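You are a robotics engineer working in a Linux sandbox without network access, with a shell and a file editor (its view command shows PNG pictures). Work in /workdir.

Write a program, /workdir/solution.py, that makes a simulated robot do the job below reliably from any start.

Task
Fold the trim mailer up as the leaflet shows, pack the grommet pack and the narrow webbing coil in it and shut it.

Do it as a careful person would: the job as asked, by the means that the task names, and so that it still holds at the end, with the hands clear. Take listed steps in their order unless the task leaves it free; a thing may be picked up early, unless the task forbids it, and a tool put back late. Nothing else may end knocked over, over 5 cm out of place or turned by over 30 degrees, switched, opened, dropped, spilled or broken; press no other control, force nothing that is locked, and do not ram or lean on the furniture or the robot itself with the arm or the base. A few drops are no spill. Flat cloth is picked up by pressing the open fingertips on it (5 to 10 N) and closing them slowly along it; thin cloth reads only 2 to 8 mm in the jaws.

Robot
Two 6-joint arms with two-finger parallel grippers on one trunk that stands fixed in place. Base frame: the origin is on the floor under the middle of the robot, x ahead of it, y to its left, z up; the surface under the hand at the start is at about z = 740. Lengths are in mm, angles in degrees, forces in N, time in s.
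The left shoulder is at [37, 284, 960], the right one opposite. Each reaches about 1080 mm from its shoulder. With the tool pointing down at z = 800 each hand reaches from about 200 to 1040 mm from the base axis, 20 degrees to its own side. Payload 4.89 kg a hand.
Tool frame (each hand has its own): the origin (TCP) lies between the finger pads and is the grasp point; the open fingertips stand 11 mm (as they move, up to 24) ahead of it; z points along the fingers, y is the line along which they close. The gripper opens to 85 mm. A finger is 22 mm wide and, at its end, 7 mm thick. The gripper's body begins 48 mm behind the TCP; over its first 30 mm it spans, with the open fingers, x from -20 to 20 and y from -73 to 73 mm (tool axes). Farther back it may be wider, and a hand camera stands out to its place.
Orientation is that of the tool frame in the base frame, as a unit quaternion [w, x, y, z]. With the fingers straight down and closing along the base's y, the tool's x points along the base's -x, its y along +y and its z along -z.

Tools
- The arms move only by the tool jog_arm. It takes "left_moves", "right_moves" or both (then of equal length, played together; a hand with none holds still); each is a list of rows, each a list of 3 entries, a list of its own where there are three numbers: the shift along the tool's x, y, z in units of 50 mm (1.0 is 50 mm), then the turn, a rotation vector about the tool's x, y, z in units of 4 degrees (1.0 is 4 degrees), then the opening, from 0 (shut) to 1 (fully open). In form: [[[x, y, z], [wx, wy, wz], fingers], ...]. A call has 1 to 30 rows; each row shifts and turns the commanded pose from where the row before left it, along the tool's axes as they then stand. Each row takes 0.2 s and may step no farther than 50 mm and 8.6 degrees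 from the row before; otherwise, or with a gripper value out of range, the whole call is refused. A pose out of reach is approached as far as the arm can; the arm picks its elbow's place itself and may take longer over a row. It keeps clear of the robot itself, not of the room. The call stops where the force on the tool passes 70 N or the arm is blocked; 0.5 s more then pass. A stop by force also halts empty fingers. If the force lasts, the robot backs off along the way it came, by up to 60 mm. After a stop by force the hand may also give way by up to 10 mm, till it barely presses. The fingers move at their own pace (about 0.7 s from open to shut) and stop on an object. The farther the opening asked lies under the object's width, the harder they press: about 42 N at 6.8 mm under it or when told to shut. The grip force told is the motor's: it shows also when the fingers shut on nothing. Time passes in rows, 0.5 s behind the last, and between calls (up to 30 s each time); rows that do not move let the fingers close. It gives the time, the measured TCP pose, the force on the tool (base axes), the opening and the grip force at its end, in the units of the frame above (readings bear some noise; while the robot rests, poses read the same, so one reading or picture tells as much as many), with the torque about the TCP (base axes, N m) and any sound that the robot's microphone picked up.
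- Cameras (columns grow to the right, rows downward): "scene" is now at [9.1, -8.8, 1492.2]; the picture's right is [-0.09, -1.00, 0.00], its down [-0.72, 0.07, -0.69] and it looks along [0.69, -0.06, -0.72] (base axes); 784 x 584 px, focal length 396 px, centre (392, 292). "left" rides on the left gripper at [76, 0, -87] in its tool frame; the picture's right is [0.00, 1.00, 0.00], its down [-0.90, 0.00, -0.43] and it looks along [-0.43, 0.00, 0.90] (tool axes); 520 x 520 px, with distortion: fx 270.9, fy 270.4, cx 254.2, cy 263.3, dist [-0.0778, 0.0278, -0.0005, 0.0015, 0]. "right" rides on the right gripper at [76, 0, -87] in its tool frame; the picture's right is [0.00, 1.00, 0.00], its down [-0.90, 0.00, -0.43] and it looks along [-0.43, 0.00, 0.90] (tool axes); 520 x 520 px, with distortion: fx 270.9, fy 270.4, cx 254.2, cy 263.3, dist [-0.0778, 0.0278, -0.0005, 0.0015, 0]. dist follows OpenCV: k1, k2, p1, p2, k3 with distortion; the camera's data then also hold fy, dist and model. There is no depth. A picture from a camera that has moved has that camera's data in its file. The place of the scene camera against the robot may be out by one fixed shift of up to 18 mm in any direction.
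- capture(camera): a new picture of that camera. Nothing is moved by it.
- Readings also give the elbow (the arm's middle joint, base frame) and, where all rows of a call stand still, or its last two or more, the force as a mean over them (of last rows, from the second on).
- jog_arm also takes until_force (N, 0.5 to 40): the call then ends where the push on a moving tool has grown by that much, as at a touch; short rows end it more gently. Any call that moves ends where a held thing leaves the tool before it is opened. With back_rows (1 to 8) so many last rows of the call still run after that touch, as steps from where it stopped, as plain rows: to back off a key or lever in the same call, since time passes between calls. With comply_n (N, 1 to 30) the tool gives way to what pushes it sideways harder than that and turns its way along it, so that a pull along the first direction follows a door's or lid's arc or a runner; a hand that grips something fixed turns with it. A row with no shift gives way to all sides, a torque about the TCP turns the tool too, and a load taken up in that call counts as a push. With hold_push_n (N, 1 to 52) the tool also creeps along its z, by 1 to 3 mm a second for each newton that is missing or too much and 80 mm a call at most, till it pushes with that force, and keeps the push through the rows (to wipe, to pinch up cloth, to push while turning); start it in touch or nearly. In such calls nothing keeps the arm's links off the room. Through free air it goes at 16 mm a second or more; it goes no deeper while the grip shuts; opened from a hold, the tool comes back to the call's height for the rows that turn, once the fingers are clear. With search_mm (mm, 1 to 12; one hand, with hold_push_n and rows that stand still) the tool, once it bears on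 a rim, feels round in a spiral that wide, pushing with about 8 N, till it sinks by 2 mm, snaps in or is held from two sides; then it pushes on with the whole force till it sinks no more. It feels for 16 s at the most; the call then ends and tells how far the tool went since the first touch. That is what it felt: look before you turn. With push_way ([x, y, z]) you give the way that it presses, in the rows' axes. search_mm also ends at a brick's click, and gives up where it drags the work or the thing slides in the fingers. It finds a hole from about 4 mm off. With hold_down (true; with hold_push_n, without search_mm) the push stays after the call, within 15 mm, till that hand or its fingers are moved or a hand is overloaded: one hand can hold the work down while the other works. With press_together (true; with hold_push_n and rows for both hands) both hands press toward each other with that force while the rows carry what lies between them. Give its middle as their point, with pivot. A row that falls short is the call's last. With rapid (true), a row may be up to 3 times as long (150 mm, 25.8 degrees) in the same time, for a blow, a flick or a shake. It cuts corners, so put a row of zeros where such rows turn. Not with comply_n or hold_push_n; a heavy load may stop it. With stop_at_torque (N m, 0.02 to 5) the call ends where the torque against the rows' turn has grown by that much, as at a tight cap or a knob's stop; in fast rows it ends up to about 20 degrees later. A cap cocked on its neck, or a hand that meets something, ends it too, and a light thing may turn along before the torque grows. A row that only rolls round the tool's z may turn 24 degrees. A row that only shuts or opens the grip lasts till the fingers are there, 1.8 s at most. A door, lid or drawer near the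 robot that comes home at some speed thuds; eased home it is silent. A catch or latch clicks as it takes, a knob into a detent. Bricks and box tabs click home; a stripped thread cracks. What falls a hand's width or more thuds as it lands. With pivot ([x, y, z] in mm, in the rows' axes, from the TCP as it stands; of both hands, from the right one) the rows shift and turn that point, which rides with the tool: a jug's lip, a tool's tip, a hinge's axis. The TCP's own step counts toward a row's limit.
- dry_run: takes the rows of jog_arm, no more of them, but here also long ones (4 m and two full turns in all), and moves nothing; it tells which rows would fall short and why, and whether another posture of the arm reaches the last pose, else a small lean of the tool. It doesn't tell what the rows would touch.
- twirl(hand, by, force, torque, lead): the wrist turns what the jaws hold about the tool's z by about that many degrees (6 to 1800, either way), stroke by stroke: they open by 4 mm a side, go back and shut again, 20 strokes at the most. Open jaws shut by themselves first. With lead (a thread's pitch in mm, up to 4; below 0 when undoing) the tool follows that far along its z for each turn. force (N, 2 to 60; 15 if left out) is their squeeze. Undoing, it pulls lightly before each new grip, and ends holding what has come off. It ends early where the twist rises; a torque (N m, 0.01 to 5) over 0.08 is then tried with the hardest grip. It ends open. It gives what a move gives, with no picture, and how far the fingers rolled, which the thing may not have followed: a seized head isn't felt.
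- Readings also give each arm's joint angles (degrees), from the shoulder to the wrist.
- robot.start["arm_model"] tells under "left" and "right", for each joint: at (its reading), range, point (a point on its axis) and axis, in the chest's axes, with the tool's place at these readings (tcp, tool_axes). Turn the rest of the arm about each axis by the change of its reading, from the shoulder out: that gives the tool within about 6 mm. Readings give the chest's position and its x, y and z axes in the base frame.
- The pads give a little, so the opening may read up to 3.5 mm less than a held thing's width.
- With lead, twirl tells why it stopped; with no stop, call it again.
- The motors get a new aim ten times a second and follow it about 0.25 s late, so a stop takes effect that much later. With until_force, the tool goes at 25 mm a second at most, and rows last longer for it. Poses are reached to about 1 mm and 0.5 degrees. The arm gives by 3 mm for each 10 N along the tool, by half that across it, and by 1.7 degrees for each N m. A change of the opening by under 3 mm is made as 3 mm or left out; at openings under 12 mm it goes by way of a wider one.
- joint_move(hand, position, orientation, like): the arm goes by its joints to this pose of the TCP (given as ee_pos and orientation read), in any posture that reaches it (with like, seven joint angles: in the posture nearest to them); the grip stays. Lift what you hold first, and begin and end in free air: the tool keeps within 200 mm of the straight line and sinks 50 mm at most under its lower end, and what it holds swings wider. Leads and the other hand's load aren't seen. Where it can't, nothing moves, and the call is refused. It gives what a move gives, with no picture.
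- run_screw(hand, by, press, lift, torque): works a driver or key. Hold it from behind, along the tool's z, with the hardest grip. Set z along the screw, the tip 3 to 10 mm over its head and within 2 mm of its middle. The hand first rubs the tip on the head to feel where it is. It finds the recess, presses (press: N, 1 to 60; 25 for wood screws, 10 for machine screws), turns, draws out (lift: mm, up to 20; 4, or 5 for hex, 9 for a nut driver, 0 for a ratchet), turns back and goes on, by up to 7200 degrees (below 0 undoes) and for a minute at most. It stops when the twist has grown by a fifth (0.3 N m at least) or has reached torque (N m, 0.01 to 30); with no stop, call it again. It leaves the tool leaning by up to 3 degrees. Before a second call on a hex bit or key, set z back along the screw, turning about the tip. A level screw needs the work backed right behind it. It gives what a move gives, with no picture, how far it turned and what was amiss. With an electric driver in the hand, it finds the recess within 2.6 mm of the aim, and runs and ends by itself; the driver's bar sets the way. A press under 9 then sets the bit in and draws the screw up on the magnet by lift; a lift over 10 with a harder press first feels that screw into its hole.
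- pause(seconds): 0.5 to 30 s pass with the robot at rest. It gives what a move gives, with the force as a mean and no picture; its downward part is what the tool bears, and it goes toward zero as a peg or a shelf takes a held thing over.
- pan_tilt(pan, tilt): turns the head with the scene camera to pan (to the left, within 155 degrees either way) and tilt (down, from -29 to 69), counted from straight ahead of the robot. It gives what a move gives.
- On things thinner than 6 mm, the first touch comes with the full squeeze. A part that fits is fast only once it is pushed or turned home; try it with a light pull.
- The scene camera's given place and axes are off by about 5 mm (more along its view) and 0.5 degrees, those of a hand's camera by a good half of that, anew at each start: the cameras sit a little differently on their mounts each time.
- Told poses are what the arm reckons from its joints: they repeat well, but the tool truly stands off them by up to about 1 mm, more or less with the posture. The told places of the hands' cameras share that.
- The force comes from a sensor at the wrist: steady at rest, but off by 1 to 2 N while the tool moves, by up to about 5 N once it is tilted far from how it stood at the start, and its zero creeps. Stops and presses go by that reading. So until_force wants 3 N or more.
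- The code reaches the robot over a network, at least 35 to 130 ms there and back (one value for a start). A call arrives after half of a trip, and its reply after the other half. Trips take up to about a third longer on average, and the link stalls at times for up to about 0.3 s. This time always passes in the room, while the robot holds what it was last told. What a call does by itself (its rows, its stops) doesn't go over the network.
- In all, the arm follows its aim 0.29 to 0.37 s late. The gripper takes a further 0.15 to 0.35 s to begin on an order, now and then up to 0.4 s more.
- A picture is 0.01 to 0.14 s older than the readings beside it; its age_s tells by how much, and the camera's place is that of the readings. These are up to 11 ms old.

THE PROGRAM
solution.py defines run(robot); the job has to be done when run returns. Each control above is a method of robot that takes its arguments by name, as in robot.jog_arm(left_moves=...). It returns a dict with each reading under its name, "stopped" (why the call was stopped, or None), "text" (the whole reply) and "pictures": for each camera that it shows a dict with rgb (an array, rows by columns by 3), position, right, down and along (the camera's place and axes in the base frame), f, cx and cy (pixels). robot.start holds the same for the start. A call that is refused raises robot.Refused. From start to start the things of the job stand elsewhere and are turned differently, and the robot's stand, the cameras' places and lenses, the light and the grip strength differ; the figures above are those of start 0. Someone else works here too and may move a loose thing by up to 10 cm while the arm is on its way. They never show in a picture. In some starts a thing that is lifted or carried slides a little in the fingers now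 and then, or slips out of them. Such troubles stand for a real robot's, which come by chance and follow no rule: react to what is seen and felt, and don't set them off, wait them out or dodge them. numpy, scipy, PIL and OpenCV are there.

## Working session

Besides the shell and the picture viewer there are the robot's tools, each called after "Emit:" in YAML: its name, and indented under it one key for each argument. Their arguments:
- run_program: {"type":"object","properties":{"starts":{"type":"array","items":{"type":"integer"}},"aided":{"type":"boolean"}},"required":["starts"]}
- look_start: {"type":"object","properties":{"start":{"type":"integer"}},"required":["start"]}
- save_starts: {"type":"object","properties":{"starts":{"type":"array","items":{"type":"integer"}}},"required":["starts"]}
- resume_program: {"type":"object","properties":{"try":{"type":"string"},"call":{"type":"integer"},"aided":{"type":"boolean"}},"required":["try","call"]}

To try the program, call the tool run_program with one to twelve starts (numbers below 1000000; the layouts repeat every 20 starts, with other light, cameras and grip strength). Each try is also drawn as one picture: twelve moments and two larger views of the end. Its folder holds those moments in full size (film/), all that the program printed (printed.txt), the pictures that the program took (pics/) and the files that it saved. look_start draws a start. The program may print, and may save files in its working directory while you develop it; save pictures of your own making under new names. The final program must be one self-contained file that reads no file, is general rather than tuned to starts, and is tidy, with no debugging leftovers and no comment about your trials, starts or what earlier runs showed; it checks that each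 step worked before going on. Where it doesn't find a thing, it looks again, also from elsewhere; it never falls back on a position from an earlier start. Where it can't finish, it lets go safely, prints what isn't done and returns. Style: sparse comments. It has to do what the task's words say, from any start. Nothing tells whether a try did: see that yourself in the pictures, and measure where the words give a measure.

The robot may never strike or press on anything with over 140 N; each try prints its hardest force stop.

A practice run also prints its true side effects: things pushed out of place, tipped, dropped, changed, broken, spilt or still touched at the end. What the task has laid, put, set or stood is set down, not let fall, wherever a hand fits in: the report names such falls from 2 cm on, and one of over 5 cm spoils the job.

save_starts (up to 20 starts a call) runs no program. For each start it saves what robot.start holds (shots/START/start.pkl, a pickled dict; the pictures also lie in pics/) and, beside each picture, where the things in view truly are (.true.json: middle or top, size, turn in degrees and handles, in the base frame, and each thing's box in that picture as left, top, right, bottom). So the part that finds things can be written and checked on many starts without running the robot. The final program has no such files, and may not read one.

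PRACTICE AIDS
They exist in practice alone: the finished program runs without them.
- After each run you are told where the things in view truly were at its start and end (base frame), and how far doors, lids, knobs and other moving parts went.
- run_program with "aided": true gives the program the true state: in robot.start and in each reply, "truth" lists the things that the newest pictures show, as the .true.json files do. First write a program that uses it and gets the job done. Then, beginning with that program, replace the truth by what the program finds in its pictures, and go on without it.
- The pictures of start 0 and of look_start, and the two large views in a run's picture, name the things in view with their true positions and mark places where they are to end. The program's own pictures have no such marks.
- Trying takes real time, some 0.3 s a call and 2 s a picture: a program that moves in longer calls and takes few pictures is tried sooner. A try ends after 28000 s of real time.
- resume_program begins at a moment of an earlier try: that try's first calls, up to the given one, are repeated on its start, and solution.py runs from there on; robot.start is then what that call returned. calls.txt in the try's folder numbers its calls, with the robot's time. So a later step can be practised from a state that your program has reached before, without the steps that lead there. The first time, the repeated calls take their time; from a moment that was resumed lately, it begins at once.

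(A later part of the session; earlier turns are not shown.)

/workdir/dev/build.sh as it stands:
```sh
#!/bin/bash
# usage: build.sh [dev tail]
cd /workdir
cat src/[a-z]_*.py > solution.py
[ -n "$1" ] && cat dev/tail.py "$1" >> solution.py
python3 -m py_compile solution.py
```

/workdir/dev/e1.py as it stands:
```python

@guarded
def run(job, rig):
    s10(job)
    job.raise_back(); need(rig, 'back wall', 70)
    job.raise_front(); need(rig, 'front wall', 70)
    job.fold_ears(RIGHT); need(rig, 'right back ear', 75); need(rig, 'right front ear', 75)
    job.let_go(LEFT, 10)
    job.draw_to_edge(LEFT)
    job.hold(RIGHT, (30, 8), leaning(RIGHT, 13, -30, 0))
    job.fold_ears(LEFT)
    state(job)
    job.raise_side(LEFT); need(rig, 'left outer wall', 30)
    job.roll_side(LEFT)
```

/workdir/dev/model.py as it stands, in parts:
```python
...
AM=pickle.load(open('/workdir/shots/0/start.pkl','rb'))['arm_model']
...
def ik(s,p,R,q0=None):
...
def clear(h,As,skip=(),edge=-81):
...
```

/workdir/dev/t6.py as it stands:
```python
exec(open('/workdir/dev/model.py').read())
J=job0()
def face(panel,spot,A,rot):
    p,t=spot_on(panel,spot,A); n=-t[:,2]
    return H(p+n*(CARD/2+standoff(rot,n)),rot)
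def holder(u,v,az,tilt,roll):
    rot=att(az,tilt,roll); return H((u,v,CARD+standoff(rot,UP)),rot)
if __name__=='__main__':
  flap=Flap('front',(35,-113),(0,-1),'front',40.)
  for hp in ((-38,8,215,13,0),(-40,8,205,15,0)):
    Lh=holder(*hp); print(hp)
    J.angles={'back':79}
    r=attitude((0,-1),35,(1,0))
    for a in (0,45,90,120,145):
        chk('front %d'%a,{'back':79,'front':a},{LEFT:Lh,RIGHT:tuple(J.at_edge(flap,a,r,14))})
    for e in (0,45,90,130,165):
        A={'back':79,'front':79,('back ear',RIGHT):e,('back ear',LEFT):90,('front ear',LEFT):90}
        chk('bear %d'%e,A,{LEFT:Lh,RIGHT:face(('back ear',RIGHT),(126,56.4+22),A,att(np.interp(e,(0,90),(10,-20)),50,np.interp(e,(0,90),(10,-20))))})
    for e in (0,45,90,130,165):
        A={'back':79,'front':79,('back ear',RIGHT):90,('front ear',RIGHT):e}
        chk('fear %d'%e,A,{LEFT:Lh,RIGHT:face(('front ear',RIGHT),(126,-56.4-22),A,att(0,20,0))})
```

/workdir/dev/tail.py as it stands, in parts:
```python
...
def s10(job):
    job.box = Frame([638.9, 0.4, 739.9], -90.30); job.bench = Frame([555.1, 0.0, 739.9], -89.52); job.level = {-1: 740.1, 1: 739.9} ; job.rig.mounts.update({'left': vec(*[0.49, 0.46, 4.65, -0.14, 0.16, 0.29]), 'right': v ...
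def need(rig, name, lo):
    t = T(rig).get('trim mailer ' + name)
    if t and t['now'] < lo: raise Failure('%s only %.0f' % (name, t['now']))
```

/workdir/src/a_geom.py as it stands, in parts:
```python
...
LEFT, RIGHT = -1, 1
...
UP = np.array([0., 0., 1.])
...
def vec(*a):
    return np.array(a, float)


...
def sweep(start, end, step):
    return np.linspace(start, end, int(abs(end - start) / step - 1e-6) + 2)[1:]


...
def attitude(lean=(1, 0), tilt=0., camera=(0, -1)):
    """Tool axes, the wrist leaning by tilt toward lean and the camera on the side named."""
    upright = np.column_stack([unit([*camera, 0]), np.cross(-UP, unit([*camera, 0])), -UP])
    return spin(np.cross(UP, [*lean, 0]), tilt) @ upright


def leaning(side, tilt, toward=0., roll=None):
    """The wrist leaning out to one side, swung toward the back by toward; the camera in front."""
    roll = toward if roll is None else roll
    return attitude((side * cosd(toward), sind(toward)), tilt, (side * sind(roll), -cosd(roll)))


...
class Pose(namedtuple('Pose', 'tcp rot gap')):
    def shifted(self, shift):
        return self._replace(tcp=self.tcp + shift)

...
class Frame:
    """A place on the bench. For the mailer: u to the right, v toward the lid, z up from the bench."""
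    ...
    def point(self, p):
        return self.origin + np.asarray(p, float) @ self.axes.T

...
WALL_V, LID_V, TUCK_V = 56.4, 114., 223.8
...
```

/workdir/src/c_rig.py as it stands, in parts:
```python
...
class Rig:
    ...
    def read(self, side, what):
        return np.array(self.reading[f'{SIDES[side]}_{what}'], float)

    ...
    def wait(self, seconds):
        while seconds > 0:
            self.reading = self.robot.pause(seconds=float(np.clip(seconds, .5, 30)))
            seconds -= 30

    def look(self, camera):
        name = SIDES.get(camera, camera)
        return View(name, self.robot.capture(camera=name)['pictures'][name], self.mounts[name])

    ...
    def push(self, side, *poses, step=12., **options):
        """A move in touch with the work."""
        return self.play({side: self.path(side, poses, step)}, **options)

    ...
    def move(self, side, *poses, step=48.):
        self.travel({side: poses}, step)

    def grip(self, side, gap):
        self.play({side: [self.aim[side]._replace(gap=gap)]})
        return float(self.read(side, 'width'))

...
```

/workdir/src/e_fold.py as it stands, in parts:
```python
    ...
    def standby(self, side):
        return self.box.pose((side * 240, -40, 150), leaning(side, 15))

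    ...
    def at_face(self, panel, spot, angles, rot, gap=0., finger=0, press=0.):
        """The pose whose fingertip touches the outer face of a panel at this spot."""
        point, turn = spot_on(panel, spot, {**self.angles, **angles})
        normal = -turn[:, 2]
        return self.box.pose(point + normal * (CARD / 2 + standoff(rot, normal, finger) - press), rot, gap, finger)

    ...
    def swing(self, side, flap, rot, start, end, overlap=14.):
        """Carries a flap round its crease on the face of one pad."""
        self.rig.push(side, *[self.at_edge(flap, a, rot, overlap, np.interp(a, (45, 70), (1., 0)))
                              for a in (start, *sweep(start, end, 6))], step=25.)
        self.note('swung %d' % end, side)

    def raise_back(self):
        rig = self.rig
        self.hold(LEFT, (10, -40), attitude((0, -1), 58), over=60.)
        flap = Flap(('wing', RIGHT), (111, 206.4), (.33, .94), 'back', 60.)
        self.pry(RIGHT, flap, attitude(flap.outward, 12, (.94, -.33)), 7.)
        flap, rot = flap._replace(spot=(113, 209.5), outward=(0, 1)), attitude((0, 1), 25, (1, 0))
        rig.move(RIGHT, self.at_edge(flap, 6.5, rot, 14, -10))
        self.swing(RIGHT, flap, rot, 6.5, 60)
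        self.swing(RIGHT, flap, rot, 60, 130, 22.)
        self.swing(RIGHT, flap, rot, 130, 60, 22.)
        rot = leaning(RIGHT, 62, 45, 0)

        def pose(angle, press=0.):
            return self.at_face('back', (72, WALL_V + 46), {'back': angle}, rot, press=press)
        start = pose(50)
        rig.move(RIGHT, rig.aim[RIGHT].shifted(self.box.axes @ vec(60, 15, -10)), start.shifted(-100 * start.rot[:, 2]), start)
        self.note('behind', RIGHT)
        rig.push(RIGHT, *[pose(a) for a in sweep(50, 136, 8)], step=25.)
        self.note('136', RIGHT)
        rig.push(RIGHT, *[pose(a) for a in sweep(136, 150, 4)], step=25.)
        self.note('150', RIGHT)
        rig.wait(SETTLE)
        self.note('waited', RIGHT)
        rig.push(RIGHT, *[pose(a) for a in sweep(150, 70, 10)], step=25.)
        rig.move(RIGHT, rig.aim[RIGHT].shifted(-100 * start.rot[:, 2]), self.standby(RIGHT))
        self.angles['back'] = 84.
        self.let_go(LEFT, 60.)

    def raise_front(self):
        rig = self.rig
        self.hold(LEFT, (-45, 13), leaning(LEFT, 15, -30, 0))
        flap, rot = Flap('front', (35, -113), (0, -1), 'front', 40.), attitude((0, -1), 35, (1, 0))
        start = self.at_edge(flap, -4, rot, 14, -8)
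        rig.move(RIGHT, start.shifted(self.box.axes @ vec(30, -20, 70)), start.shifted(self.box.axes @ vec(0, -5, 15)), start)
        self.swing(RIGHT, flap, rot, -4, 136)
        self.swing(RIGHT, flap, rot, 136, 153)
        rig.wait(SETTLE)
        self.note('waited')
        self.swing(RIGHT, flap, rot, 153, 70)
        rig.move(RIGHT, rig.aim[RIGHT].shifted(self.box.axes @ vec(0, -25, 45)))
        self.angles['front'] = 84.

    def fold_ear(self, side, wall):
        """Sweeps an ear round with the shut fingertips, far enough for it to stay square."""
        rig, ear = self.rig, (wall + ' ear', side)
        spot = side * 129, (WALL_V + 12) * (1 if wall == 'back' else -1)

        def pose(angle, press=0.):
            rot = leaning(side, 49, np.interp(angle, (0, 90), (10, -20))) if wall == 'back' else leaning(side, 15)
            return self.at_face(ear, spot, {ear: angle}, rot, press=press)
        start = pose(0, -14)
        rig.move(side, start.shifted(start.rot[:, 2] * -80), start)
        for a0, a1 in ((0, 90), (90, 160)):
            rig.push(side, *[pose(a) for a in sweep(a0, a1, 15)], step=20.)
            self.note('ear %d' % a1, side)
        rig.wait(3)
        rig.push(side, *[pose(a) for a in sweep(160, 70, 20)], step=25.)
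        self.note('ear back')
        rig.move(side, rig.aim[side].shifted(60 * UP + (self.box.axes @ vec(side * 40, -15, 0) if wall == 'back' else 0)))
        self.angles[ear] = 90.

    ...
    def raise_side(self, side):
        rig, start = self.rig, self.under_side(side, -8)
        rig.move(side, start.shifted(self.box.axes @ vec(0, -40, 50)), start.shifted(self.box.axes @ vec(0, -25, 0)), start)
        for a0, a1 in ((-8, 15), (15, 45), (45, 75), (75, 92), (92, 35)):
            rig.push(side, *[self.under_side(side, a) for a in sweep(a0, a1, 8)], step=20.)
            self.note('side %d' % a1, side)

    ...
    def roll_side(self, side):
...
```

```bash
cd /workdir; head -42 runs/021_start10/printed.txt | tail -n +10 | cut -c1-150
```

```text
 43.6 pry 45 2.8 | B=33 lid=14 Rlidwg=7 | 639,0 y-90 | L(-3,-4,32) R(2,4,1) [101.9 135.  112. ]  
 46.3 pried | B=10 | 639,0 y-90 | L(-3,-4,32) R(-0,0,0)   
 50.4 swung 60 | B=53 lid=10 Rlidwg=4 | 639,0 y-90 | L(-1,-6,32) R(0,1,-2) [113.2 101.  133. ]  
 53.8 swung 130 | B=124 lid=8 Rlidwg=5 | 639,0 y-90 | L(-1,-5,32) R(-1,1,1) [112.5 -53.7 116. ]  
 57.1 swung 60 | B=59 Rlidwg=2 | 639,0 y-90 | L(-1,-5,32) R(0,-0,0) [112.7  97.8 126.1]  
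FAILURE the right hand did not get where it was sent (None)
 60.2 fail | B=58 Rlidwg=2 | 639,0 y-90 | L(-1,-5,32) R(0,0,0)   
```

```bash
cd /workdir; cat > dev/t8.py <<'E'
exec(open('/workdir/dev/t6.py').read().split("if __name__")[0])
import itertools
M=Frame([639,0,740],-90)
for tilt,tw,roll in ((62,45,0),(62,30,0),(55,45,0),(50,10,10),(62,20,-30),(50,70,0),(45,90,0)):
    rot=leaning(RIGHT,tilt,tw,roll)
    for a,back in ((50,100),(50,40),(50,0),(90,0),(145,0)):
        h=face('back',(72,56.4+46),{'back':a},rot)
        q,e=ik(RIGHT,M.point(h[0]-back*rot[:,2]),M.axes@rot)
        print(tilt,tw,roll,a,back,np.round(q),round(e,1), round(clear((h[0]-back*rot[:,2],rot,0),[{'back':max(a,60)}])))
print(AM['right']['range'])
E
python3 dev/t8.py
```

```text
62 45 0 50 100 [ -6. 112.   0.   2. -66.  38. -18.] 40.0 51
62 45 0 50 40 [  2.  80.   0.  15.  44.  50. -19.] 0.0 25
62 45 0 50 0 [  3.  74.   0.  31.  54.  49. -17.] 0.1 13
62 45 0 90 0 [  3.  67.   0.  43.  59.  49. -17.] 0.1 14
62 45 0 145 0 [  4.  61.   0.  58.  68.  49. -17.] 0.0 12
62 30 0 50 100 [ -5.  66.   0.  42.  61.  43. -26.] 0.0 43
62 30 0 50 40 [ -1.  64.   0.  51.  71.  41. -22.] 0.1 13
62 30 0 50 0 [  1.  63.   0.  56.  77.  40. -20.] 0.0 6
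62 30 0 90 0 [  1.  58.   0.  64.  79.  40. -20.] 0.0 11
62 30 0 145 0 [  1.  54.   0.  75.  86.  40. -20.] 0.0 10
55 45 0 50 100 [  0.  88.   0.   2.  33.  54. -15.] 40.0 38
55 45 0 50 40 [  2.  72.   0.  30.  58.  53. -13.] 0.0 17
55 45 0 50 0 [  4.  69.   0.  40.  65.  52. -11.] 0.0 9
55 45 0 90 0 [  4.  63.   0.  50.  69.  52. -11.] 0.0 14
55 45 0 145 0 [  4.  57.   0.  63.  77.  51. -11.] 0.0 14
50 10 10 50 100 [ -5.  45.   0.  80. 108.  42. -23.] 0.0 23
50 10 10 50 40 [ -1.  49.   0.  82. 117.  41. -17.] 0.2 -1
50 10 10 50 0 [  1.  52.   0.  82. 123.  41. -14.] 0.0 -1
50 10 10 90 0 [  1.  47.   0.  88. 124.  41. -14.] 0.0 -1
50 10 10 145 0 [  1.  44.   0.  97. 130.  41. -14.] 0.2 11
62 20 -30 50 100 [-7. 57.  0. 62. 79. 38.  3.] 0.0 41
62 20 -30 50 40 [-3. 57.  0. 67. 88. 36.  8.] 0.1 8
62 20 -30 50 0 [-1. 58.  0. 70. 94. 34. 11.] 0.0 1
62 20 -30 90 0 [-1. 53.  0. 76. 96. 34. 11.] 0.1 5
62 20 -30 145 0 [ -1.  50.   0.  86. 102.  34.  11.] 0.1 6
50 70 0 50 100 [ -0. 112.   0.   2. -66.  52.   2.] 40.0 48
50 70 0 50 40 [  1. 112.   0.   2. -66.  52.   3.] 40.0 25
50 70 0 50 0 [  2. 112.   0.   2. -66.  52.   4.] 40.0 13
50 70 0 90 0 [10. 76.  0. 20. 49. 68.  0.] 0.0 17
50 70 0 145 0 [10. 65.  0. 42. 62. 67.  0.] 0.0 19
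45 90 0 50 100 [  6. 112.   0.   2. -66.  67.  15.] 40.0 36
45 90 0 50 40 [  7. 112.   0.   2. -66.  68.  15.] 40.0 0
45 90 0 50 0 [  7. 112.   0.   2. -66.  68.  15.] 40.0 -1
45 90 0 90 0 [  8. 112.   0.   2. -66.  69.  15.] 40.0 17
45 90 0 145 0 [15. 69.  0. 34. 59. 80. 11.] 0.0 21
[[-170.0, 170.0], [-95.0, 112.0], [0.0, 0.0], [2.0, 164.0], [-66.0, 273.0], [-170.0, 170.0], [-175.0, 175.0]]
```

```bash
cd /workdir; python3 - <<'E'
s=open('src/e_fold.py').read()
s=s.replace("rot = leaning(RIGHT, 62, 45, 0)","rot = leaning(RIGHT, 62, 30, 0)").replace("start = pose(50)","start = pose(46)").replace("sweep(50, 136, 8)","sweep(46, 136, 8)")
s=s.replace("self.swing(RIGHT, flap, rot, 60, 130, 22.)\n        self.swing(RIGHT, flap, rot, 130, 60, 22.)","self.swing(RIGHT, flap, rot, 60, 136, 22.)\n        self.swing(RIGHT, flap, rot, 136, 60, 22.)")
s=s.replace("vec(60, 15, -10)), start.shifted(-100 * start.rot[:, 2]), start)","vec(75, 15, -10)), start.shifted(-80 * start.rot[:, 2]), start)")
open('src/e_fold.py','w').write(s)
E
dev/build.sh dev/e1.py
```

```text
(no output)
```

Emit:
resume_program:
  try: "016_start10"
  call: 14
  aided: true

```text
start 10: the program ran to its end; ended at 178 s after 72 calls; force stops 1, the hardest at 70 N; side effects: to box is still touched; to box left front ear is still touched; picture: runs/022_start10/film.png
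truly, at the start (base frame, mm): trim mailer middle [726.0, 7.0, 741.0], turned -100.0 degrees; grommet pack middle [918.0, -275.0, 748.0], turned -109.0 degrees; trim mailer inside top [730.0, 6.0, 743.0], turned -100.0 degrees; narrow webbing coil middle [861.0, 225.0, 748.0], turned -125.0 degrees; trim mailer left inner wall middle [757.0, 191.0, 741.0], turned to 0.0 degrees (shut 90.0, open 0.0); trim mailer left wall top middle [752.0, 159.0, 741.0], turned to 0.0 degrees (shut 90.0, open 0.0); trim mailer left front ear middle [662.0, 134.0, 741.0], turned to -0.0 degrees (shut 90.0, open 0.0); trim mailer left outer wall middle [746.0, 128.0, 741.0], turned to -0.0 degrees (shut 90.0, open 0.0); trim mailer left back ear middle [828.0, 106.0, 741.0], turned to 0.0 degrees (shut 90.0, open 0.0); trim mailer right inner wall middle [695.0, -177.0, 741.0], turned to 0.0 degrees (shut 90.0, open 0.0); trim mailer front wall middle [642.0, 21.0, 741.0], turned to 0.0 degrees (shut 90.0, open 0.0); trim mailer right wall top middle [700.0, -146.0, 741.0], turned to 0.0 degrees (shut 90.0, open 0.0); trim mailer right outer wall middle [705.0, -114.0, 741.0], turned to -0.0 degrees (shut 90.0, open 0.0); trim mailer left lid wing middle [911.0, 80.0, 741.0], turned to 0.0 degrees (shut 90.0, open 0.0); trim mailer right front ear middle [624.0, -92.0, 741.0], turned to -0.0 degrees (shut 90.0, open 0.0); trim mailer back wall middle [810.0, -8.0, 741.0], turned to -0.0 degrees (shut 90.0, open 0.0)
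truly, at the end (base frame, mm): trim mailer middle [593.0, 0.0, 741.0], turned -89.0 degrees; grommet pack middle [918.0, -275.0, 748.0], turned -109.0 degrees; trim mailer inside top [597.0, 0.0, 743.0], turned -89.0 degrees; narrow webbing coil middle [861.0, 225.0, 748.0], turned -125.0 degrees; trim mailer left front ear middle [520.0, 113.0, 766.0], turned to -9.3 degrees (shut 90.0, open 0.0); trim mailer right back ear middle [633.0, -90.0, 774.0], turned to 86.9 degrees (shut 90.0, open 0.0); trim mailer back wall middle [656.0, 1.0, 770.0], turned to 76.6 degrees (shut 90.0, open 0.0); trim mailer right front ear middle [551.0, -90.0, 776.0], turned to 91.8 degrees (shut 90.0, open 0.0); trim mailer front wall middle [526.0, -1.0, 768.0], turned to 69.5 degrees (shut 90.0, open 0.0); trim mailer right outer wall middle [595.0, -122.0, 742.0], turned to 0.4 degrees (shut 90.0, open 0.0); trim mailer left wall top middle [589.0, 155.0, 742.0], turned to 0.0 degrees (shut 90.0, open 0.0); trim mailer left outer wall middle [590.0, 122.0, 742.0], turned to 0.8 degrees (shut 90.0, open 0.0); trim mailer left inner wall middle [589.0, 187.0, 743.0], turned to -0.0 degrees (shut 90.0, open 0.0); trim mailer lid middle [675.0, 2.0, 851.0], turned to 0.4 degrees (shut 90.0, open 0.0); trim mailer right wall top middle [596.0, -155.0, 742.0], turned to -0.0 degrees (shut 90.0, open 0.0); trim mailer left back ear middle [629.0, 91.0, 774.0], turned to 88.5 degrees (shut 90.0, open 0.0)
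truly, parts that move: trim mailer left inner wall turns from 90 (shut) to 0 (open) degrees: 0 at the start, 0 to 0 on the way, -0 at the end; trim mailer left wall top turns from 90 (shut) to 0 (open) degrees: 0 at the start, 0 to 0 on the way, 0 at the end; trim mailer left front ear turns from 90 (shut) to 0 (open) degrees: -0 at the start, -25.3 to -0 on the way, -9.3 at the end; trim mailer left outer wall turns from 90 (shut) to 0 (open) degrees: -0 at the start, -0 to 0.8 on the way, 0.8 at the end; trim mailer left back ear turns from 90 (shut) to 0 (open) degrees: 0 at the start, -5.4 to 155.1 on the way, 88.5 at the end; trim mailer right inner wall turns from 90 (shut) to 0 (open) degrees: 0 at the start, 0 to 0 on the way, 0 at the end; trim mailer front wall turns from 90 (shut) to 0 (open) degrees: 0 at the start, 0 to 145.4 on the way, 69.5 at the end; trim mailer right wall top turns from 90 (shut) to 0 (open) degrees: 0 at the start, 0 to 0 on the way, -0 at the end
id=8 Rlidwg=5 | 639,0 y-90 | L(-2,-4,32) R(0,1,1) [113.8 -64.4 106.9]  
 57.4 swung 60 | B=62 Rlidwg=2 | 639,0 y-90 | L(-2,-3,33) R(-0,-0,0) [113.1  96.9 125.9]  
 61.3 behind | B=62 Rlidwg=2 | 639,0 y-90 | L(-1,-3,32) R(0,0,0) [72.3 98.  25. ]  
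 64.4 136 | B=134 Rlidwg=2 | 639,0 y-90 | L(-0,-3,33) R(-1,3,1) [72.4 30.7 39.8]  
 66.0 150 | B=142 RBe=-13 Rlidwg=2 | 639,0 y-90 | L(-0,-3,32) R(-2,10,9) [72.7 24.8 34.6]  
 74.5 waited | B=142 RBe=-13 | 639,0 y-91 | L(-1,-4,32) R(-1,8,9) [73.  23.9 34.3]  
 90.0 held | B=83 LBe=-5 | 639,0 y-91 | L(-3,-5,32) R(0,-0,0) [-44.7  13.3   3.8]  
 99.6 swung 136 | B=83 F=133 LBe=-5 | 639,0 y-91 | L(-2,-3,31) R(1,-4,2) [ 35.  -11.3  44.7]  
101.1 swung 153 | B=83 F=143 LBe=-5 LFe=-16 RFe=-16 | 639,0 y-90 | L(-3,-3,30) R(3,-11,11) [34.9 -5.9 39.2]  
109.7 waited | B=83 F=145 LBe=-5 LFe=-25 RFe=-25 | 640,0 y-90 | L(-3,-3,31) R(3,-7,8)   
113.5 swung 70 | B=83 F=86 LBe=-5 LFe=-11 RFe=-11 | 640,0 y-90 | L(-3,-3,32) R(-0,1,-0) [ 34.3 -56.2  52.2]  
122.2 ear 90 | B=82 F=86 LBe=-5 LFe=-11 RBe=89 RFe=-11 | 640,0 y-90 | L(-3,-3,32) R(1,0,0) [99.4 17.8 17.2]  
124.0 ear 160 | B=79 F=86 LBe=-5 LFe=-11 RBe=153 RFe=-11 | 640,0 y-90 | L(-3,-3,32) R(1,-1,0) [57.6 31.6 15.2]  
129.2 ear back | B=78 F=86 LBe=-5 LFe=-11 RBe=87 RFe=-11 | 640,0 y-90 | L(-3,-3,31) R(0,-0,-0)   
134.6 ear 90 | B=78 F=88 LBe=-5 LFe=-11 RBe=87 RFe=89 | 640,0 y-90 | L(-2,-2,32) R(1,0,-1) [101.8 -18.8  17.1]  
136.3 ear 160 | B=78 F=82 LBe=-5 LFe=-11 RBe=87 RFe=161 | 640,0 y-90 | L(-2,-3,32) R(0,1,-0) [ 58.1 -32.4  15.5]  
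141.8 ear back | B=78 F=81 LBe=-5 LFe=-11 RBe=87 RFe=92 | 640,0 y-90 | L(-2,-2,31) R(-1,-0,-0)   
153.2 drawn | LBe=-5 LFe=-11 RBe=87 RFe=92 | 592,0 y-89 | L(0,0,0) R(-0,0,1)   
161.8 held | B=77 F=80 LBe=-5 LFe=-11 RBe=87 RFe=92 | 592,0 y-89 | L(1,1,0) R(3,-6,32) [30.3  6.6  3.5]  
167.9 ear 90 | B=79 F=80 LBe=88 LFe=-11 RBe=87 RFe=92 | 592,0 y-89 | L(-1,1,0) R(3,-4,32) [-98.8  18.9  16.4]  
169.6 ear 160 | B=77 F=80 LBe=155 LFe=-11 RBe=87 RFe=92 | 592,0 y-89 | L(-1,0,0) R(2,-3,31) [-56.3  32.3  15.1]  
174.9 ear back | B=77 F=80 LBe=88 LFe=-11 RBe=87 RFe=92 | 592,0 y-89 | L(1,1,1) R(3,-3,31)   
FAILURE the left hand did not get where it was sent (stopped in row 7 (left hand): the force on the tool passed its limit at 70 N (the readings are from after the stop); the commanded pose is now the measured one)
178.2 fail | B=77 F=70 LBe=88 LFe=-9 RBe=87 RFe=92 | 592,0 y-89 | L(0,0,0) R(-1,0,1)   stopped in row 7 (left hand): the force on the too
```

```bash
cd /workdir; head -42 runs/022_start10/printed.txt | tail -n +11 | cut -c1-150
```

```text
 46.3 pried | B=10 | 639,0 y-90 | L(-3,-4,33) R(-0,0,-0)   
 50.3 swung 60 | B=53 lid=10 Rlidwg=4 | 639,0 y-90 | L(-3,-4,33) R(0,0,-2) [112.9 100.8 132.7]  
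 53.8 swung 136 | B=131 lid=8 Rlidwg=5 | 639,0 y-90 | L(-2,-4,32) R(0,1,1) [113.8 -64.4 106.9]  
 57.4 swung 60 | B=62 Rlidwg=2 | 639,0 y-90 | L(-2,-3,33) R(-0,-0,0) [113.1  96.9 125.9]  
 61.3 behind | B=62 Rlidwg=2 | 639,0 y-90 | L(-1,-3,32) R(0,0,0) [72.3 98.  25. ]  
 64.4 136 | B=134 Rlidwg=2 | 639,0 y-90 | L(-0,-3,33) R(-1,3,1) [72.4 30.7 39.8]  
 66.0 150 | B=142 RBe=-13 Rlidwg=2 | 639,0 y-90 | L(-0,-3,32) R(-2,10,9) [72.7 24.8 34.6]  
 74.5 waited | B=142 RBe=-13 | 639,0 y-91 | L(-1,-4,32) R(-1,8,9) [73.  23.9 34.3]  
 90.0 held | B=83 LBe=-5 | 639,0 y-91 | L(-3,-5,32) R(0,-0,0) [-44.7  13.3   3.8]  
 99.6 swung 136 | B=83 F=133 LBe=-5 | 639,0 y-91 | L(-2,-3,31) R(1,-4,2) [ 35.  -11.3  44.7]  
101.1 swung 153 | B=83 F=143 LBe=-5 LFe=-16 RFe=-16 | 639,0 y-90 | L(-3,-3,30) R(3,-11,11) [34.9 -5.9 39.2]  
109.7 waited | B=83 F=145 LBe=-5 LFe=-25 RFe=-25 | 640,0 y-90 | L(-3,-3,31) R(3,-7,8)   
113.5 swung 70 | B=83 F=86 LBe=-5 LFe=-11 RFe=-11 | 640,0 y-90 | L(-3,-3,32) R(-0,1,-0) [ 34.3 -56.2  52.2]  
122.2 ear 90 | B=82 F=86 LBe=-5 LFe=-11 RBe=89 RFe=-11 | 640,0 y-90 | L(-3,-3,32) R(1,0,0) [99.4 17.8 17.2]  
124.0 ear 160 | B=79 F=86 LBe=-5 LFe=-11 RBe=153 RFe=-11 | 640,0 y-90 | L(-3,-3,32) R(1,-1,0) [57.6 31.6 15.2]  
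129.2 ear back | B=78 F=86 LBe=-5 LFe=-11 RBe=87 RFe=-11 | 640,0 y-90 | L(-3,-3,31) R(0,-0,-0)   
134.6 ear 90 | B=78 F=88 LBe=-5 LFe=-11 RBe=87 RFe=89 | 640,0 y-90 | L(-2,-2,32) R(1,0,-1) [101.8 -18.8  17.1]  
136.3 ear 160 | B=78 F=82 LBe=-5 LFe=-11 RBe=87 RFe=161 | 640,0 y-90 | L(-2,-3,32) R(0,1,-0) [ 58.1 -32.4  15.5]  
141.8 ear back | B=78 F=81 LBe=-5 LFe=-11 RBe=87 RFe=92 | 640,0 y-90 | L(-2,-2,31) R(-1,-0,-0)   
153.2 drawn | LBe=-5 LFe=-11 RBe=87 RFe=92 | 592,0 y-89 | L(0,0,0) R(-0,0,1)   
161.8 held | B=77 F=80 LBe=-5 LFe=-11 RBe=87 RFe=92 | 592,0 y-89 | L(1,1,0) R(3,-6,32) [30.3  6.6  3.5]  
167.9 ear 90 | B=79 F=80 LBe=88 LFe=-11 RBe=87 RFe=92 | 592,0 y-89 | L(-1,1,0) R(3,-4,32) [-98.8  18.9  16.4]  
169.6 ear 160 | B=77 F=80 LBe=155 LFe=-11 RBe=87 RFe=92 | 592,0 y-89 | L(-1,0,0) R(2,-3,31) [-56.3  32.3  15.1]  
174.9 ear back | B=77 F=80 LBe=88 LFe=-11 RBe=87 RFe=92 | 592,0 y-89 | L(1,1,1) R(3,-3,31)   
FAILURE the left hand did not get where it was sent (stopped in row 7 (left hand): the force on the tool passed its limit at 70 N (the readings are fr
178.2 fail | B=77 F=70 LBe=88 LFe=-9 RBe=87 RFe=92 | 592,0 y-89 | L(0,0,0) R(-1,0,1)   stopped in row 7 (left hand): the force on the too
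```

```bash
cd /workdir; tail -6 runs/022_start10/calls.txt; python3 - <<'E'
s=open('src/e_fold.py').read()
s=s.replace("start = pose(0, -14)","start = pose(0, -28)").replace("sweep(136, 150, 4)","sweep(136, 147, 4)").replace("sweep(150, 70, 10)","sweep(147, 70, 10)")
s=s.replace("136, 153)","136, 146)").replace("rot, 153, 70)","rot, 146, 70)")
open('src/e_fold.py','w').write(s)
E
cat > dev/e1.py <<'E'

@guarded
def run(job, rig):
    s10(job)
    job.box = Frame([592.3, 0, 739.9], -88.9)
    job.angles = {'back': 80., 'front': 82., ('back ear', LEFT): 90., ('back ear', RIGHT): 90., ('front ear', RIGHT): 90.}
    job.fold_ear(LEFT, 'front')
    rot = attitude((-.5, -1), 30)
    pose = lambda a: job.at_face('front', (-55, -WALL_V - 42), {'front': a}, rot)
    rig.move(LEFT, pose(55).shifted(60 * UP), pose(55))
    rig.push(LEFT, pose(80), pose(94)); job.note('front pushed', LEFT); rig.wait(2)
    rig.push(LEFT, pose(60)); job.note('front left')
    rig.move(LEFT, pose(55).shifted(70 * UP), job.standby(LEFT)); rig.look(LEFT); rig.look('scene')
    rot = leaning(LEFT, 62, 30, 0)
    pose = lambda a: job.at_face('back', (-72, WALL_V + 42), {'back': a}, rot)
    far = pose(62).shifted(-80 * pose(0).rot[:, 2])
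    rig.move(LEFT, far.shifted(job.box.axes @ vec(-40, -20, 30)), far, pose(62))
    rig.push(LEFT, pose(80), pose(94)); job.note('back pushed', LEFT); rig.wait(2)
    rig.push(LEFT, pose(62)); job.note('back left')
    rig.move(LEFT, far, far.shifted(job.box.axes @ vec(-40, -20, 30)), job.standby(LEFT))
    job.raise_side(LEFT); need(rig, 'left outer wall', 30)
    job.roll_side(LEFT)
    rig.move(LEFT, job.standby(LEFT)); rig.look(LEFT); rig.look('scene')
E
dev/build.sh dev/e1.py
```

```text
81 167.9 s jog_arm
82 169.6 s jog_arm
83 173.2 s pause
84 174.9 s jog_arm
85 176.0 s jog_arm
86 178.2 s jog_arm
```

Emit:
resume_program:
  try: "022_start10"
  call: 85
  aided: true

```text
start 10: the program ran to its end; ended at 243 s after 39 calls; force stops 0; side effects: to box is still touched; picture: runs/023_start10/film.png
truly, at the start (base frame, mm): trim mailer middle [726.0, 7.0, 741.0], turned -100.0 degrees; grommet pack middle [918.0, -275.0, 748.0], turned -109.0 degrees; trim mailer inside top [730.0, 6.0, 743.0], turned -100.0 degrees; narrow webbing coil middle [861.0, 225.0, 748.0], turned -125.0 degrees; trim mailer left inner wall middle [757.0, 191.0, 741.0], turned to 0.0 degrees (shut 90.0, open 0.0); trim mailer left wall top middle [752.0, 159.0, 741.0], turned to 0.0 degrees (shut 90.0, open 0.0); trim mailer left front ear middle [662.0, 134.0, 741.0], turned to -0.0 degrees (shut 90.0, open 0.0); trim mailer left outer wall middle [746.0, 128.0, 741.0], turned to -0.0 degrees (shut 90.0, open 0.0); trim mailer left back ear middle [828.0, 106.0, 741.0], turned to 0.0 degrees (shut 90.0, open 0.0); trim mailer right inner wall middle [695.0, -177.0, 741.0], turned to 0.0 degrees (shut 90.0, open 0.0); trim mailer front wall middle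 [642.0, 21.0, 741.0], turned to 0.0 degrees (shut 90.0, open 0.0); trim mailer right wall top middle [700.0, -146.0, 741.0], turned to 0.0 degrees (shut 90.0, open 0.0); trim mailer right outer wall middle [705.0, -114.0, 741.0], turned to -0.0 degrees (shut 90.0, open 0.0); trim mailer left lid wing middle [911.0, 80.0, 741.0], turned to 0.0 degrees (shut 90.0, open 0.0); trim mailer right front ear middle [624.0, -92.0, 741.0], turned to -0.0 degrees (shut 90.0, open 0.0); trim mailer back wall middle [810.0, -8.0, 741.0], turned to -0.0 degrees (shut 90.0, open 0.0)
truly, at the end (base frame, mm): trim mailer middle [593.0, 1.0, 741.0], turned -89.0 degrees; grommet pack middle [918.0, -275.0, 748.0], turned -109.0 degrees; trim mailer inside top [597.0, 1.0, 743.0], turned -89.0 degrees; narrow webbing coil middle [861.0, 225.0, 748.0], turned -125.0 degrees; trim mailer right front ear middle [561.0, -89.0, 771.0], turned to 91.7 degrees (shut 90.0, open 0.0); trim mailer right back ear middle [630.0, -90.0, 772.0], turned to 86.9 degrees (shut 90.0, open 0.0); trim mailer back wall middle [653.0, 2.0, 770.0], turned to 83.4 degrees (shut 90.0, open 0.0); trim mailer front wall middle [535.0, 0.0, 770.0], turned to 86.4 degrees (shut 90.0, open 0.0); trim mailer right outer wall middle [595.0, -121.0, 741.0], turned to 0.0 degrees (shut 90.0, open 0.0); trim mailer lid middle [662.0, 2.0, 854.0], turned to 0.4 degrees (shut 90.0, open 0.0); trim mailer right wall top middle [596.0, -154.0, 742.0], turned to 0.0 degrees (shut 90.0, open 0.0); trim mailer left front ear middle [558.0, 91.0, 771.0], turned to 89.2 degrees (shut 90.0, open 0.0); trim mailer left back ear middle [626.0, 92.0, 772.0], turned to 88.2 degrees (shut 90.0, open 0.0); trim mailer right lid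 wing middle [664.0, -101.0, 855.0], turned to 1.2 degrees (shut 90.0, open 0.0); trim mailer left outer wall middle [591.0, 113.0, 764.0], turned to 51.5 degrees (shut 90.0, open 0.0); trim mailer left inner wall middle [591.0, 106.0, 811.0], turned to 34.9 degrees (shut 90.0, open 0.0)
truly, parts that move: trim mailer left inner wall turns from 90 (shut) to 0 (open) degrees: 0 at the start, 0 to 64.9 on the way, 34.9 at the end; trim mailer left wall top turns from 90 (shut) to 0 (open) degrees: 0 at the start, 0 to 97 on the way, 55.5 at the end; trim mailer left front ear turns from 90 (shut) to 0 (open) degrees: -0 at the start, -25.3 to 159 on the way, 89.2 at the end; trim mailer left outer wall turns from 90 (shut) to 0 (open) degrees: -0 at the start, -0 to 90.5 on the way, 51.5 at the end; trim mailer left back ear turns from 90 (shut) to 0 (open) degrees: 0 at the start, -5.4 to 155.1 on the way, 88.2 at the end; trim mailer right inner wall turns from 90 (shut) to 0 (open) degrees: 0 at the start, 0 to 0 on the way, 0 at the end; trim mailer front wall turns from 90 (shut) to 0 (open) degrees: 0 at the start, 0 to 145.4 on the way, 86.4 at the end; trim mailer right wall top turns from 90 (shut) to 0 (open) degrees: 0 at the start, 0 to 0 on the way, 0 at the end
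.4 ear back | B=77 F=80 LBe=88 LFe=91 RBe=87 RFe=92 | 592,0 y-89 | L(0,-0,-0) R(2,-2,31)   
191.8 front pushed | B=77 F=92 LBe=88 LFe=91 RBe=87 RFe=92 | 592,0 y-89 | L(-0,-5,-0) R(2,-3,31) [-55.3 -65.7  43.3]  
195.7 front left | B=77 F=86 LBe=88 LFe=91 RBe=87 RFe=92 | 592,0 y-89 | L(-0,1,0) R(2,-3,31)   
202.0 back pushed | B=92 F=86 LBe=88 LFe=91 RBe=87 RFe=92 | 592,0 y-89 | L(1,4,-2) R(2,-3,31) [-71.6  66.5  44.5]  
205.9 back left | B=83 F=86 LBe=88 LFe=91 RBe=87 RFe=92 | 592,0 y-89 | L(-0,-1,-0) R(2,-2,31)   
212.6 side 15 | B=83 F=86 LBe=88 LFe=91 Lo=9 RBe=87 RFe=92 | 593,1 y-89 | L(1,-1,-2) R(3,-4,33) [-137.4  -54.5  -10.8]  
214.2 side 45 | B=83 F=86 LBe=88 LFe=91 Lo=41 RBe=87 RFe=92 | 593,1 y-89 | L(-0,-1,-3) R(3,-3,33) [-134.9  -50.9   16.2]  
215.7 side 75 | B=83 F=86 LBe=88 LFe=91 Lo=73 RBe=87 RFe=92 | 593,1 y-89 | L(-1,1,-2) R(3,-3,33) [-118.   -47.4   35.8]  
217.0 side 92 | B=83 F=86 LBe=90 LFe=91 Lo=90 RBe=87 RFe=92 | 593,1 y-89 | L(-2,-1,-1) R(3,-3,33) [-103.8  -45.7   41.3]  
219.3 side 35 | B=83 F=86 LBe=88 LFe=91 Lo=42 RBe=87 RFe=92 | 593,1 y-89 | L(1,-0,-1) R(3,-3,33) [-137.1  -52.     7.6]  
224.3 upright | B=83 F=86 LBe=89 LFe=91 Li=3 Lo=86 Lt=4 RBe=87 RFe=92 | 593,1 y-89 | L(-1,1,-1) R(2,-1,32) [-124.7    0.5   87.4]  
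226.6 roll 45 56 56.4 | B=83 F=86 LBe=90 LFe=91 Li=13 Lo=90 Lt=29 RBe=87 RFe=92 | 593,1 y-89 | L(-3,-1,1) R(3,-1,33) [-89.2   0.6  78.2]  
229.2 roll 80 53 52.8 | B=83 F=86 LBe=90 LFe=91 Li=13 Lo=90 Lt=63 RBe=87 RFe=92 | 593,1 y-89 | L(-1,1,2) R(3,-1,33) [-73.9   0.5  57. ]  
231.0 roll 105 52 52.8 | B=84 F=86 LBe=90 LFe=91 Li=12 Lo=90 Lt=86 RBe=87 RFe=92 | 593,1 y-89 | L(-0,1,2) R(3,-1,33) [-73.3   0.5  40.6]  
233.4 roll 130 40 40.7 | B=85 F=86 LBe=90 LFe=91 Li=33 Lo=90 Lt=93 RBe=87 RFe=92 | 593,1 y-89 | L(0,0,2) R(2,-1,33) [-76.7   0.7  30.9]  
234.9 roll 150 29 28.0 | B=85 F=86 LBe=90 LFe=91 Li=52 Lo=90 Lt=96 RBe=87 RFe=92 | 593,1 y-89 | L(1,0,1) R(2,-1,33) [-81.3   0.5  26.2]  
236.2 roll 165 19 21.1 | B=86 F=86 LBe=90 LFe=91 Li=63 Lo=90 Lt=97 RBe=87 RFe=92 | 593,1 y-89 | L(3,-0,3) R(2,-1,33) [-84.8   0.6  25.6]  
237.5 roll 180 10 20.4 | B=86 F=86 LBe=89 LFe=89 Li=64 Lo=89 Lt=97 RBe=87 RFe=92 | 593,1 y-89 | L(13,-0,5) R(1,-1,32) [-86.    0.7  26.5]  
238.4 pinched 20.4 | B=86 F=86 LBe=89 LFe=89 Li=65 Lo=89 Lt=96 RBe=87 RFe=92 | 593,1 y-89 | L(12,-0,5) R(1,-1,32) [-86.1   0.6  26.5]  
241.5 rolled 0 | B=83 F=86 LBe=88 LFe=89 Li=35 Lo=52 Lt=56 RBe=87 RFe=92 | 593,1 y-89 | L(0,0,0) R(1,-0,32) [-91.1   0.1  93.3]
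```

```bash
cd /workdir; head -12 runs/023_start10/printed.txt | cut -c1-150; ls runs/023_start10/pics
```

```text
180.2 ear 90 | B=77 F=88 LBe=88 LFe=89 RBe=87 RFe=92 | 592,0 y-89 | L(-0,0,-0) R(2,-3,31) [-101.3  -19.2   18.7]  
182.0 ear 160 | B=77 F=82 LBe=88 LFe=159 RBe=87 RFe=92 | 592,0 y-89 | L(-0,1,0) R(3,-3,32) [-57.2 -31.9  16.9]  
187.4 ear back | B=77 F=80 LBe=88 LFe=91 RBe=87 RFe=92 | 592,0 y-89 | L(0,-0,-0) R(2,-2,31)   
191.8 front pushed | B=77 F=92 LBe=88 LFe=91 RBe=87 RFe=92 | 592,0 y-89 | L(-0,-5,-0) R(2,-3,31) [-55.3 -65.7  43.3]  
195.7 front left | B=77 F=86 LBe=88 LFe=91 RBe=87 RFe=92 | 592,0 y-89 | L(-0,1,0) R(2,-3,31)   
202.0 back pushed | B=92 F=86 LBe=88 LFe=91 RBe=87 RFe=92 | 592,0 y-89 | L(1,4,-2) R(2,-3,31) [-71.6  66.5  44.5]  
205.9 back left | B=83 F=86 LBe=88 LFe=91 RBe=87 RFe=92 | 592,0 y-89 | L(-0,-1,-0) R(2,-2,31)   
212.6 side 15 | B=83 F=86 LBe=88 LFe=91 Lo=9 RBe=87 RFe=92 | 593,1 y-89 | L(1,-1,-2) R(3,-4,33) [-137.4  -54.5  -10.8]  
214.2 side 45 | B=83 F=86 LBe=88 LFe=91 Lo=41 RBe=87 RFe=92 | 593,1 y-89 | L(-0,-1,-3) R(3,-3,33) [-134.9  -50.9   16.2]  
215.7 side 75 | B=83 F=86 LBe=88 LFe=91 Lo=73 RBe=87 RFe=92 | 593,1 y-89 | L(-1,1,-2) R(3,-3,33) [-118.   -47.4   35.8]  
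217.0 side 92 | B=83 F=86 LBe=90 LFe=91 Lo=90 RBe=87 RFe=92 | 593,1 y-89 | L(-2,-1,-1) R(3,-3,33) [-103.8  -45.7   41.3]  
219.3 side 35 | B=83 F=86 LBe=88 LFe=91 Lo=42 RBe=87 RFe=92 | 593,1 y-89 | L(1,-0,-1) R(3,-3,33) [-137.1  -52.     7.6]  
124_left.json
124_left.png
125_scene.json
125_scene.png
153_left.json
153_left.png
154_scene.json
154_scene.png
```

```bash
cd /workdir; ls runs/023_start10/film; tail -14 runs/023_start10/calls.txt; python3 -c "
from PIL import Image
a=Image.open('runs/023_start10/pics/124_left.png');b=Image.open('runs/023_start10/pics/153_left.png')
import glob
c=Image.open(sorted(glob.glob('runs/023_start10/film/*'))[-2]); print(c.size)
s=Image.new('RGB',(1040+c.size[0],max(520,c.size[1])));s.paste(a,(0,0));s.paste(b,(520,0));s.paste(c,(1040,0));s.save('z.png')"
```

```text
00_16s.png
01_35s.png
02_46s.png
03_74s.png
04_86s.png
05_110s.png
06_127s.png
07_151s.png
08_170s.png
09_198s.png
10_222s.png
11_243s.png
111 224.3 s jog_arm
112 226.6 s jog_arm
113 229.2 s jog_arm
114 231.0 s jog_arm
115 233.4 s jog_arm
116 234.9 s jog_arm
117 236.2 s jog_arm
118 237.5 s jog_arm
119 238.4 s jog_arm
120 240.4 s jog_arm
121 241.5 s jog_arm
122 243.1 s jog_arm
123 243.2 s capture
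124 243.2 s capture
(640, 400)
```

View /workdir/z.png

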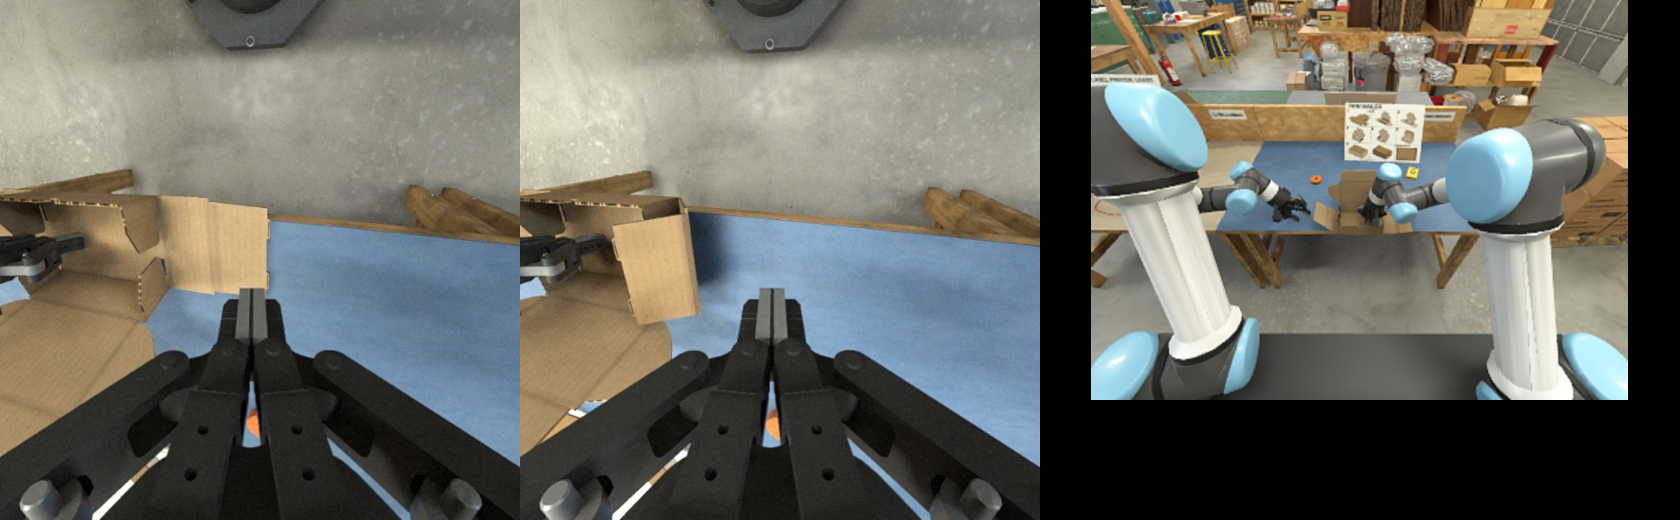

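```bash
cd /workdir
cat > dev/e1.py <<'E'

@guarded
def run(job, rig):
    s10(job)
    job.box = Frame([592.6, .6, 739.9], -88.9)
    side = LEFT
    def pose(lean, gap, z=22., u=94.8):
        rot = leaning(side, lean); f = side * np.sign(rot[0, 1])
        return job.box.pose((side * u, 0, z), rot, gap, f)
    def say(tag): job.note(tag, side, rig.read(side, 'width'), rig.read(side, 'gripper_force'))
    def go(tag, lean, gap, real, z=22., u=94.8):
        rig.push(side, pose(lean, real, z, u)._replace(gap=gap)); say(tag)
    say('start')
    go('flat', 0, 26, 26, 24)
    go('in', -3, 23, 23, 24, 96)
    go('pinch', -3, 0, 21, 24, 96)
    for lean in (1, 5, 9):
        go('lean %d' % lean, lean, 0, float(rig.read(side, 'width')), 24)
    for k in range(2):
        go('again', 5, 0, float(rig.read(side, 'width')), 24)
    go('flat', 0, 0, float(rig.read(side, 'width')), 24)
    for z in (22, 19, 15, 11):
        go('down %d' % z, 0, 0, float(rig.read(side, 'width')), z)
    go('up', 0, 0, float(rig.read(side, 'width')), 22)
    rig.grip(side, 16); say('open')
    rig.grip(side, 26); say('open')
E
dev/build.sh dev/e1.py
```

```text
(no output)
```

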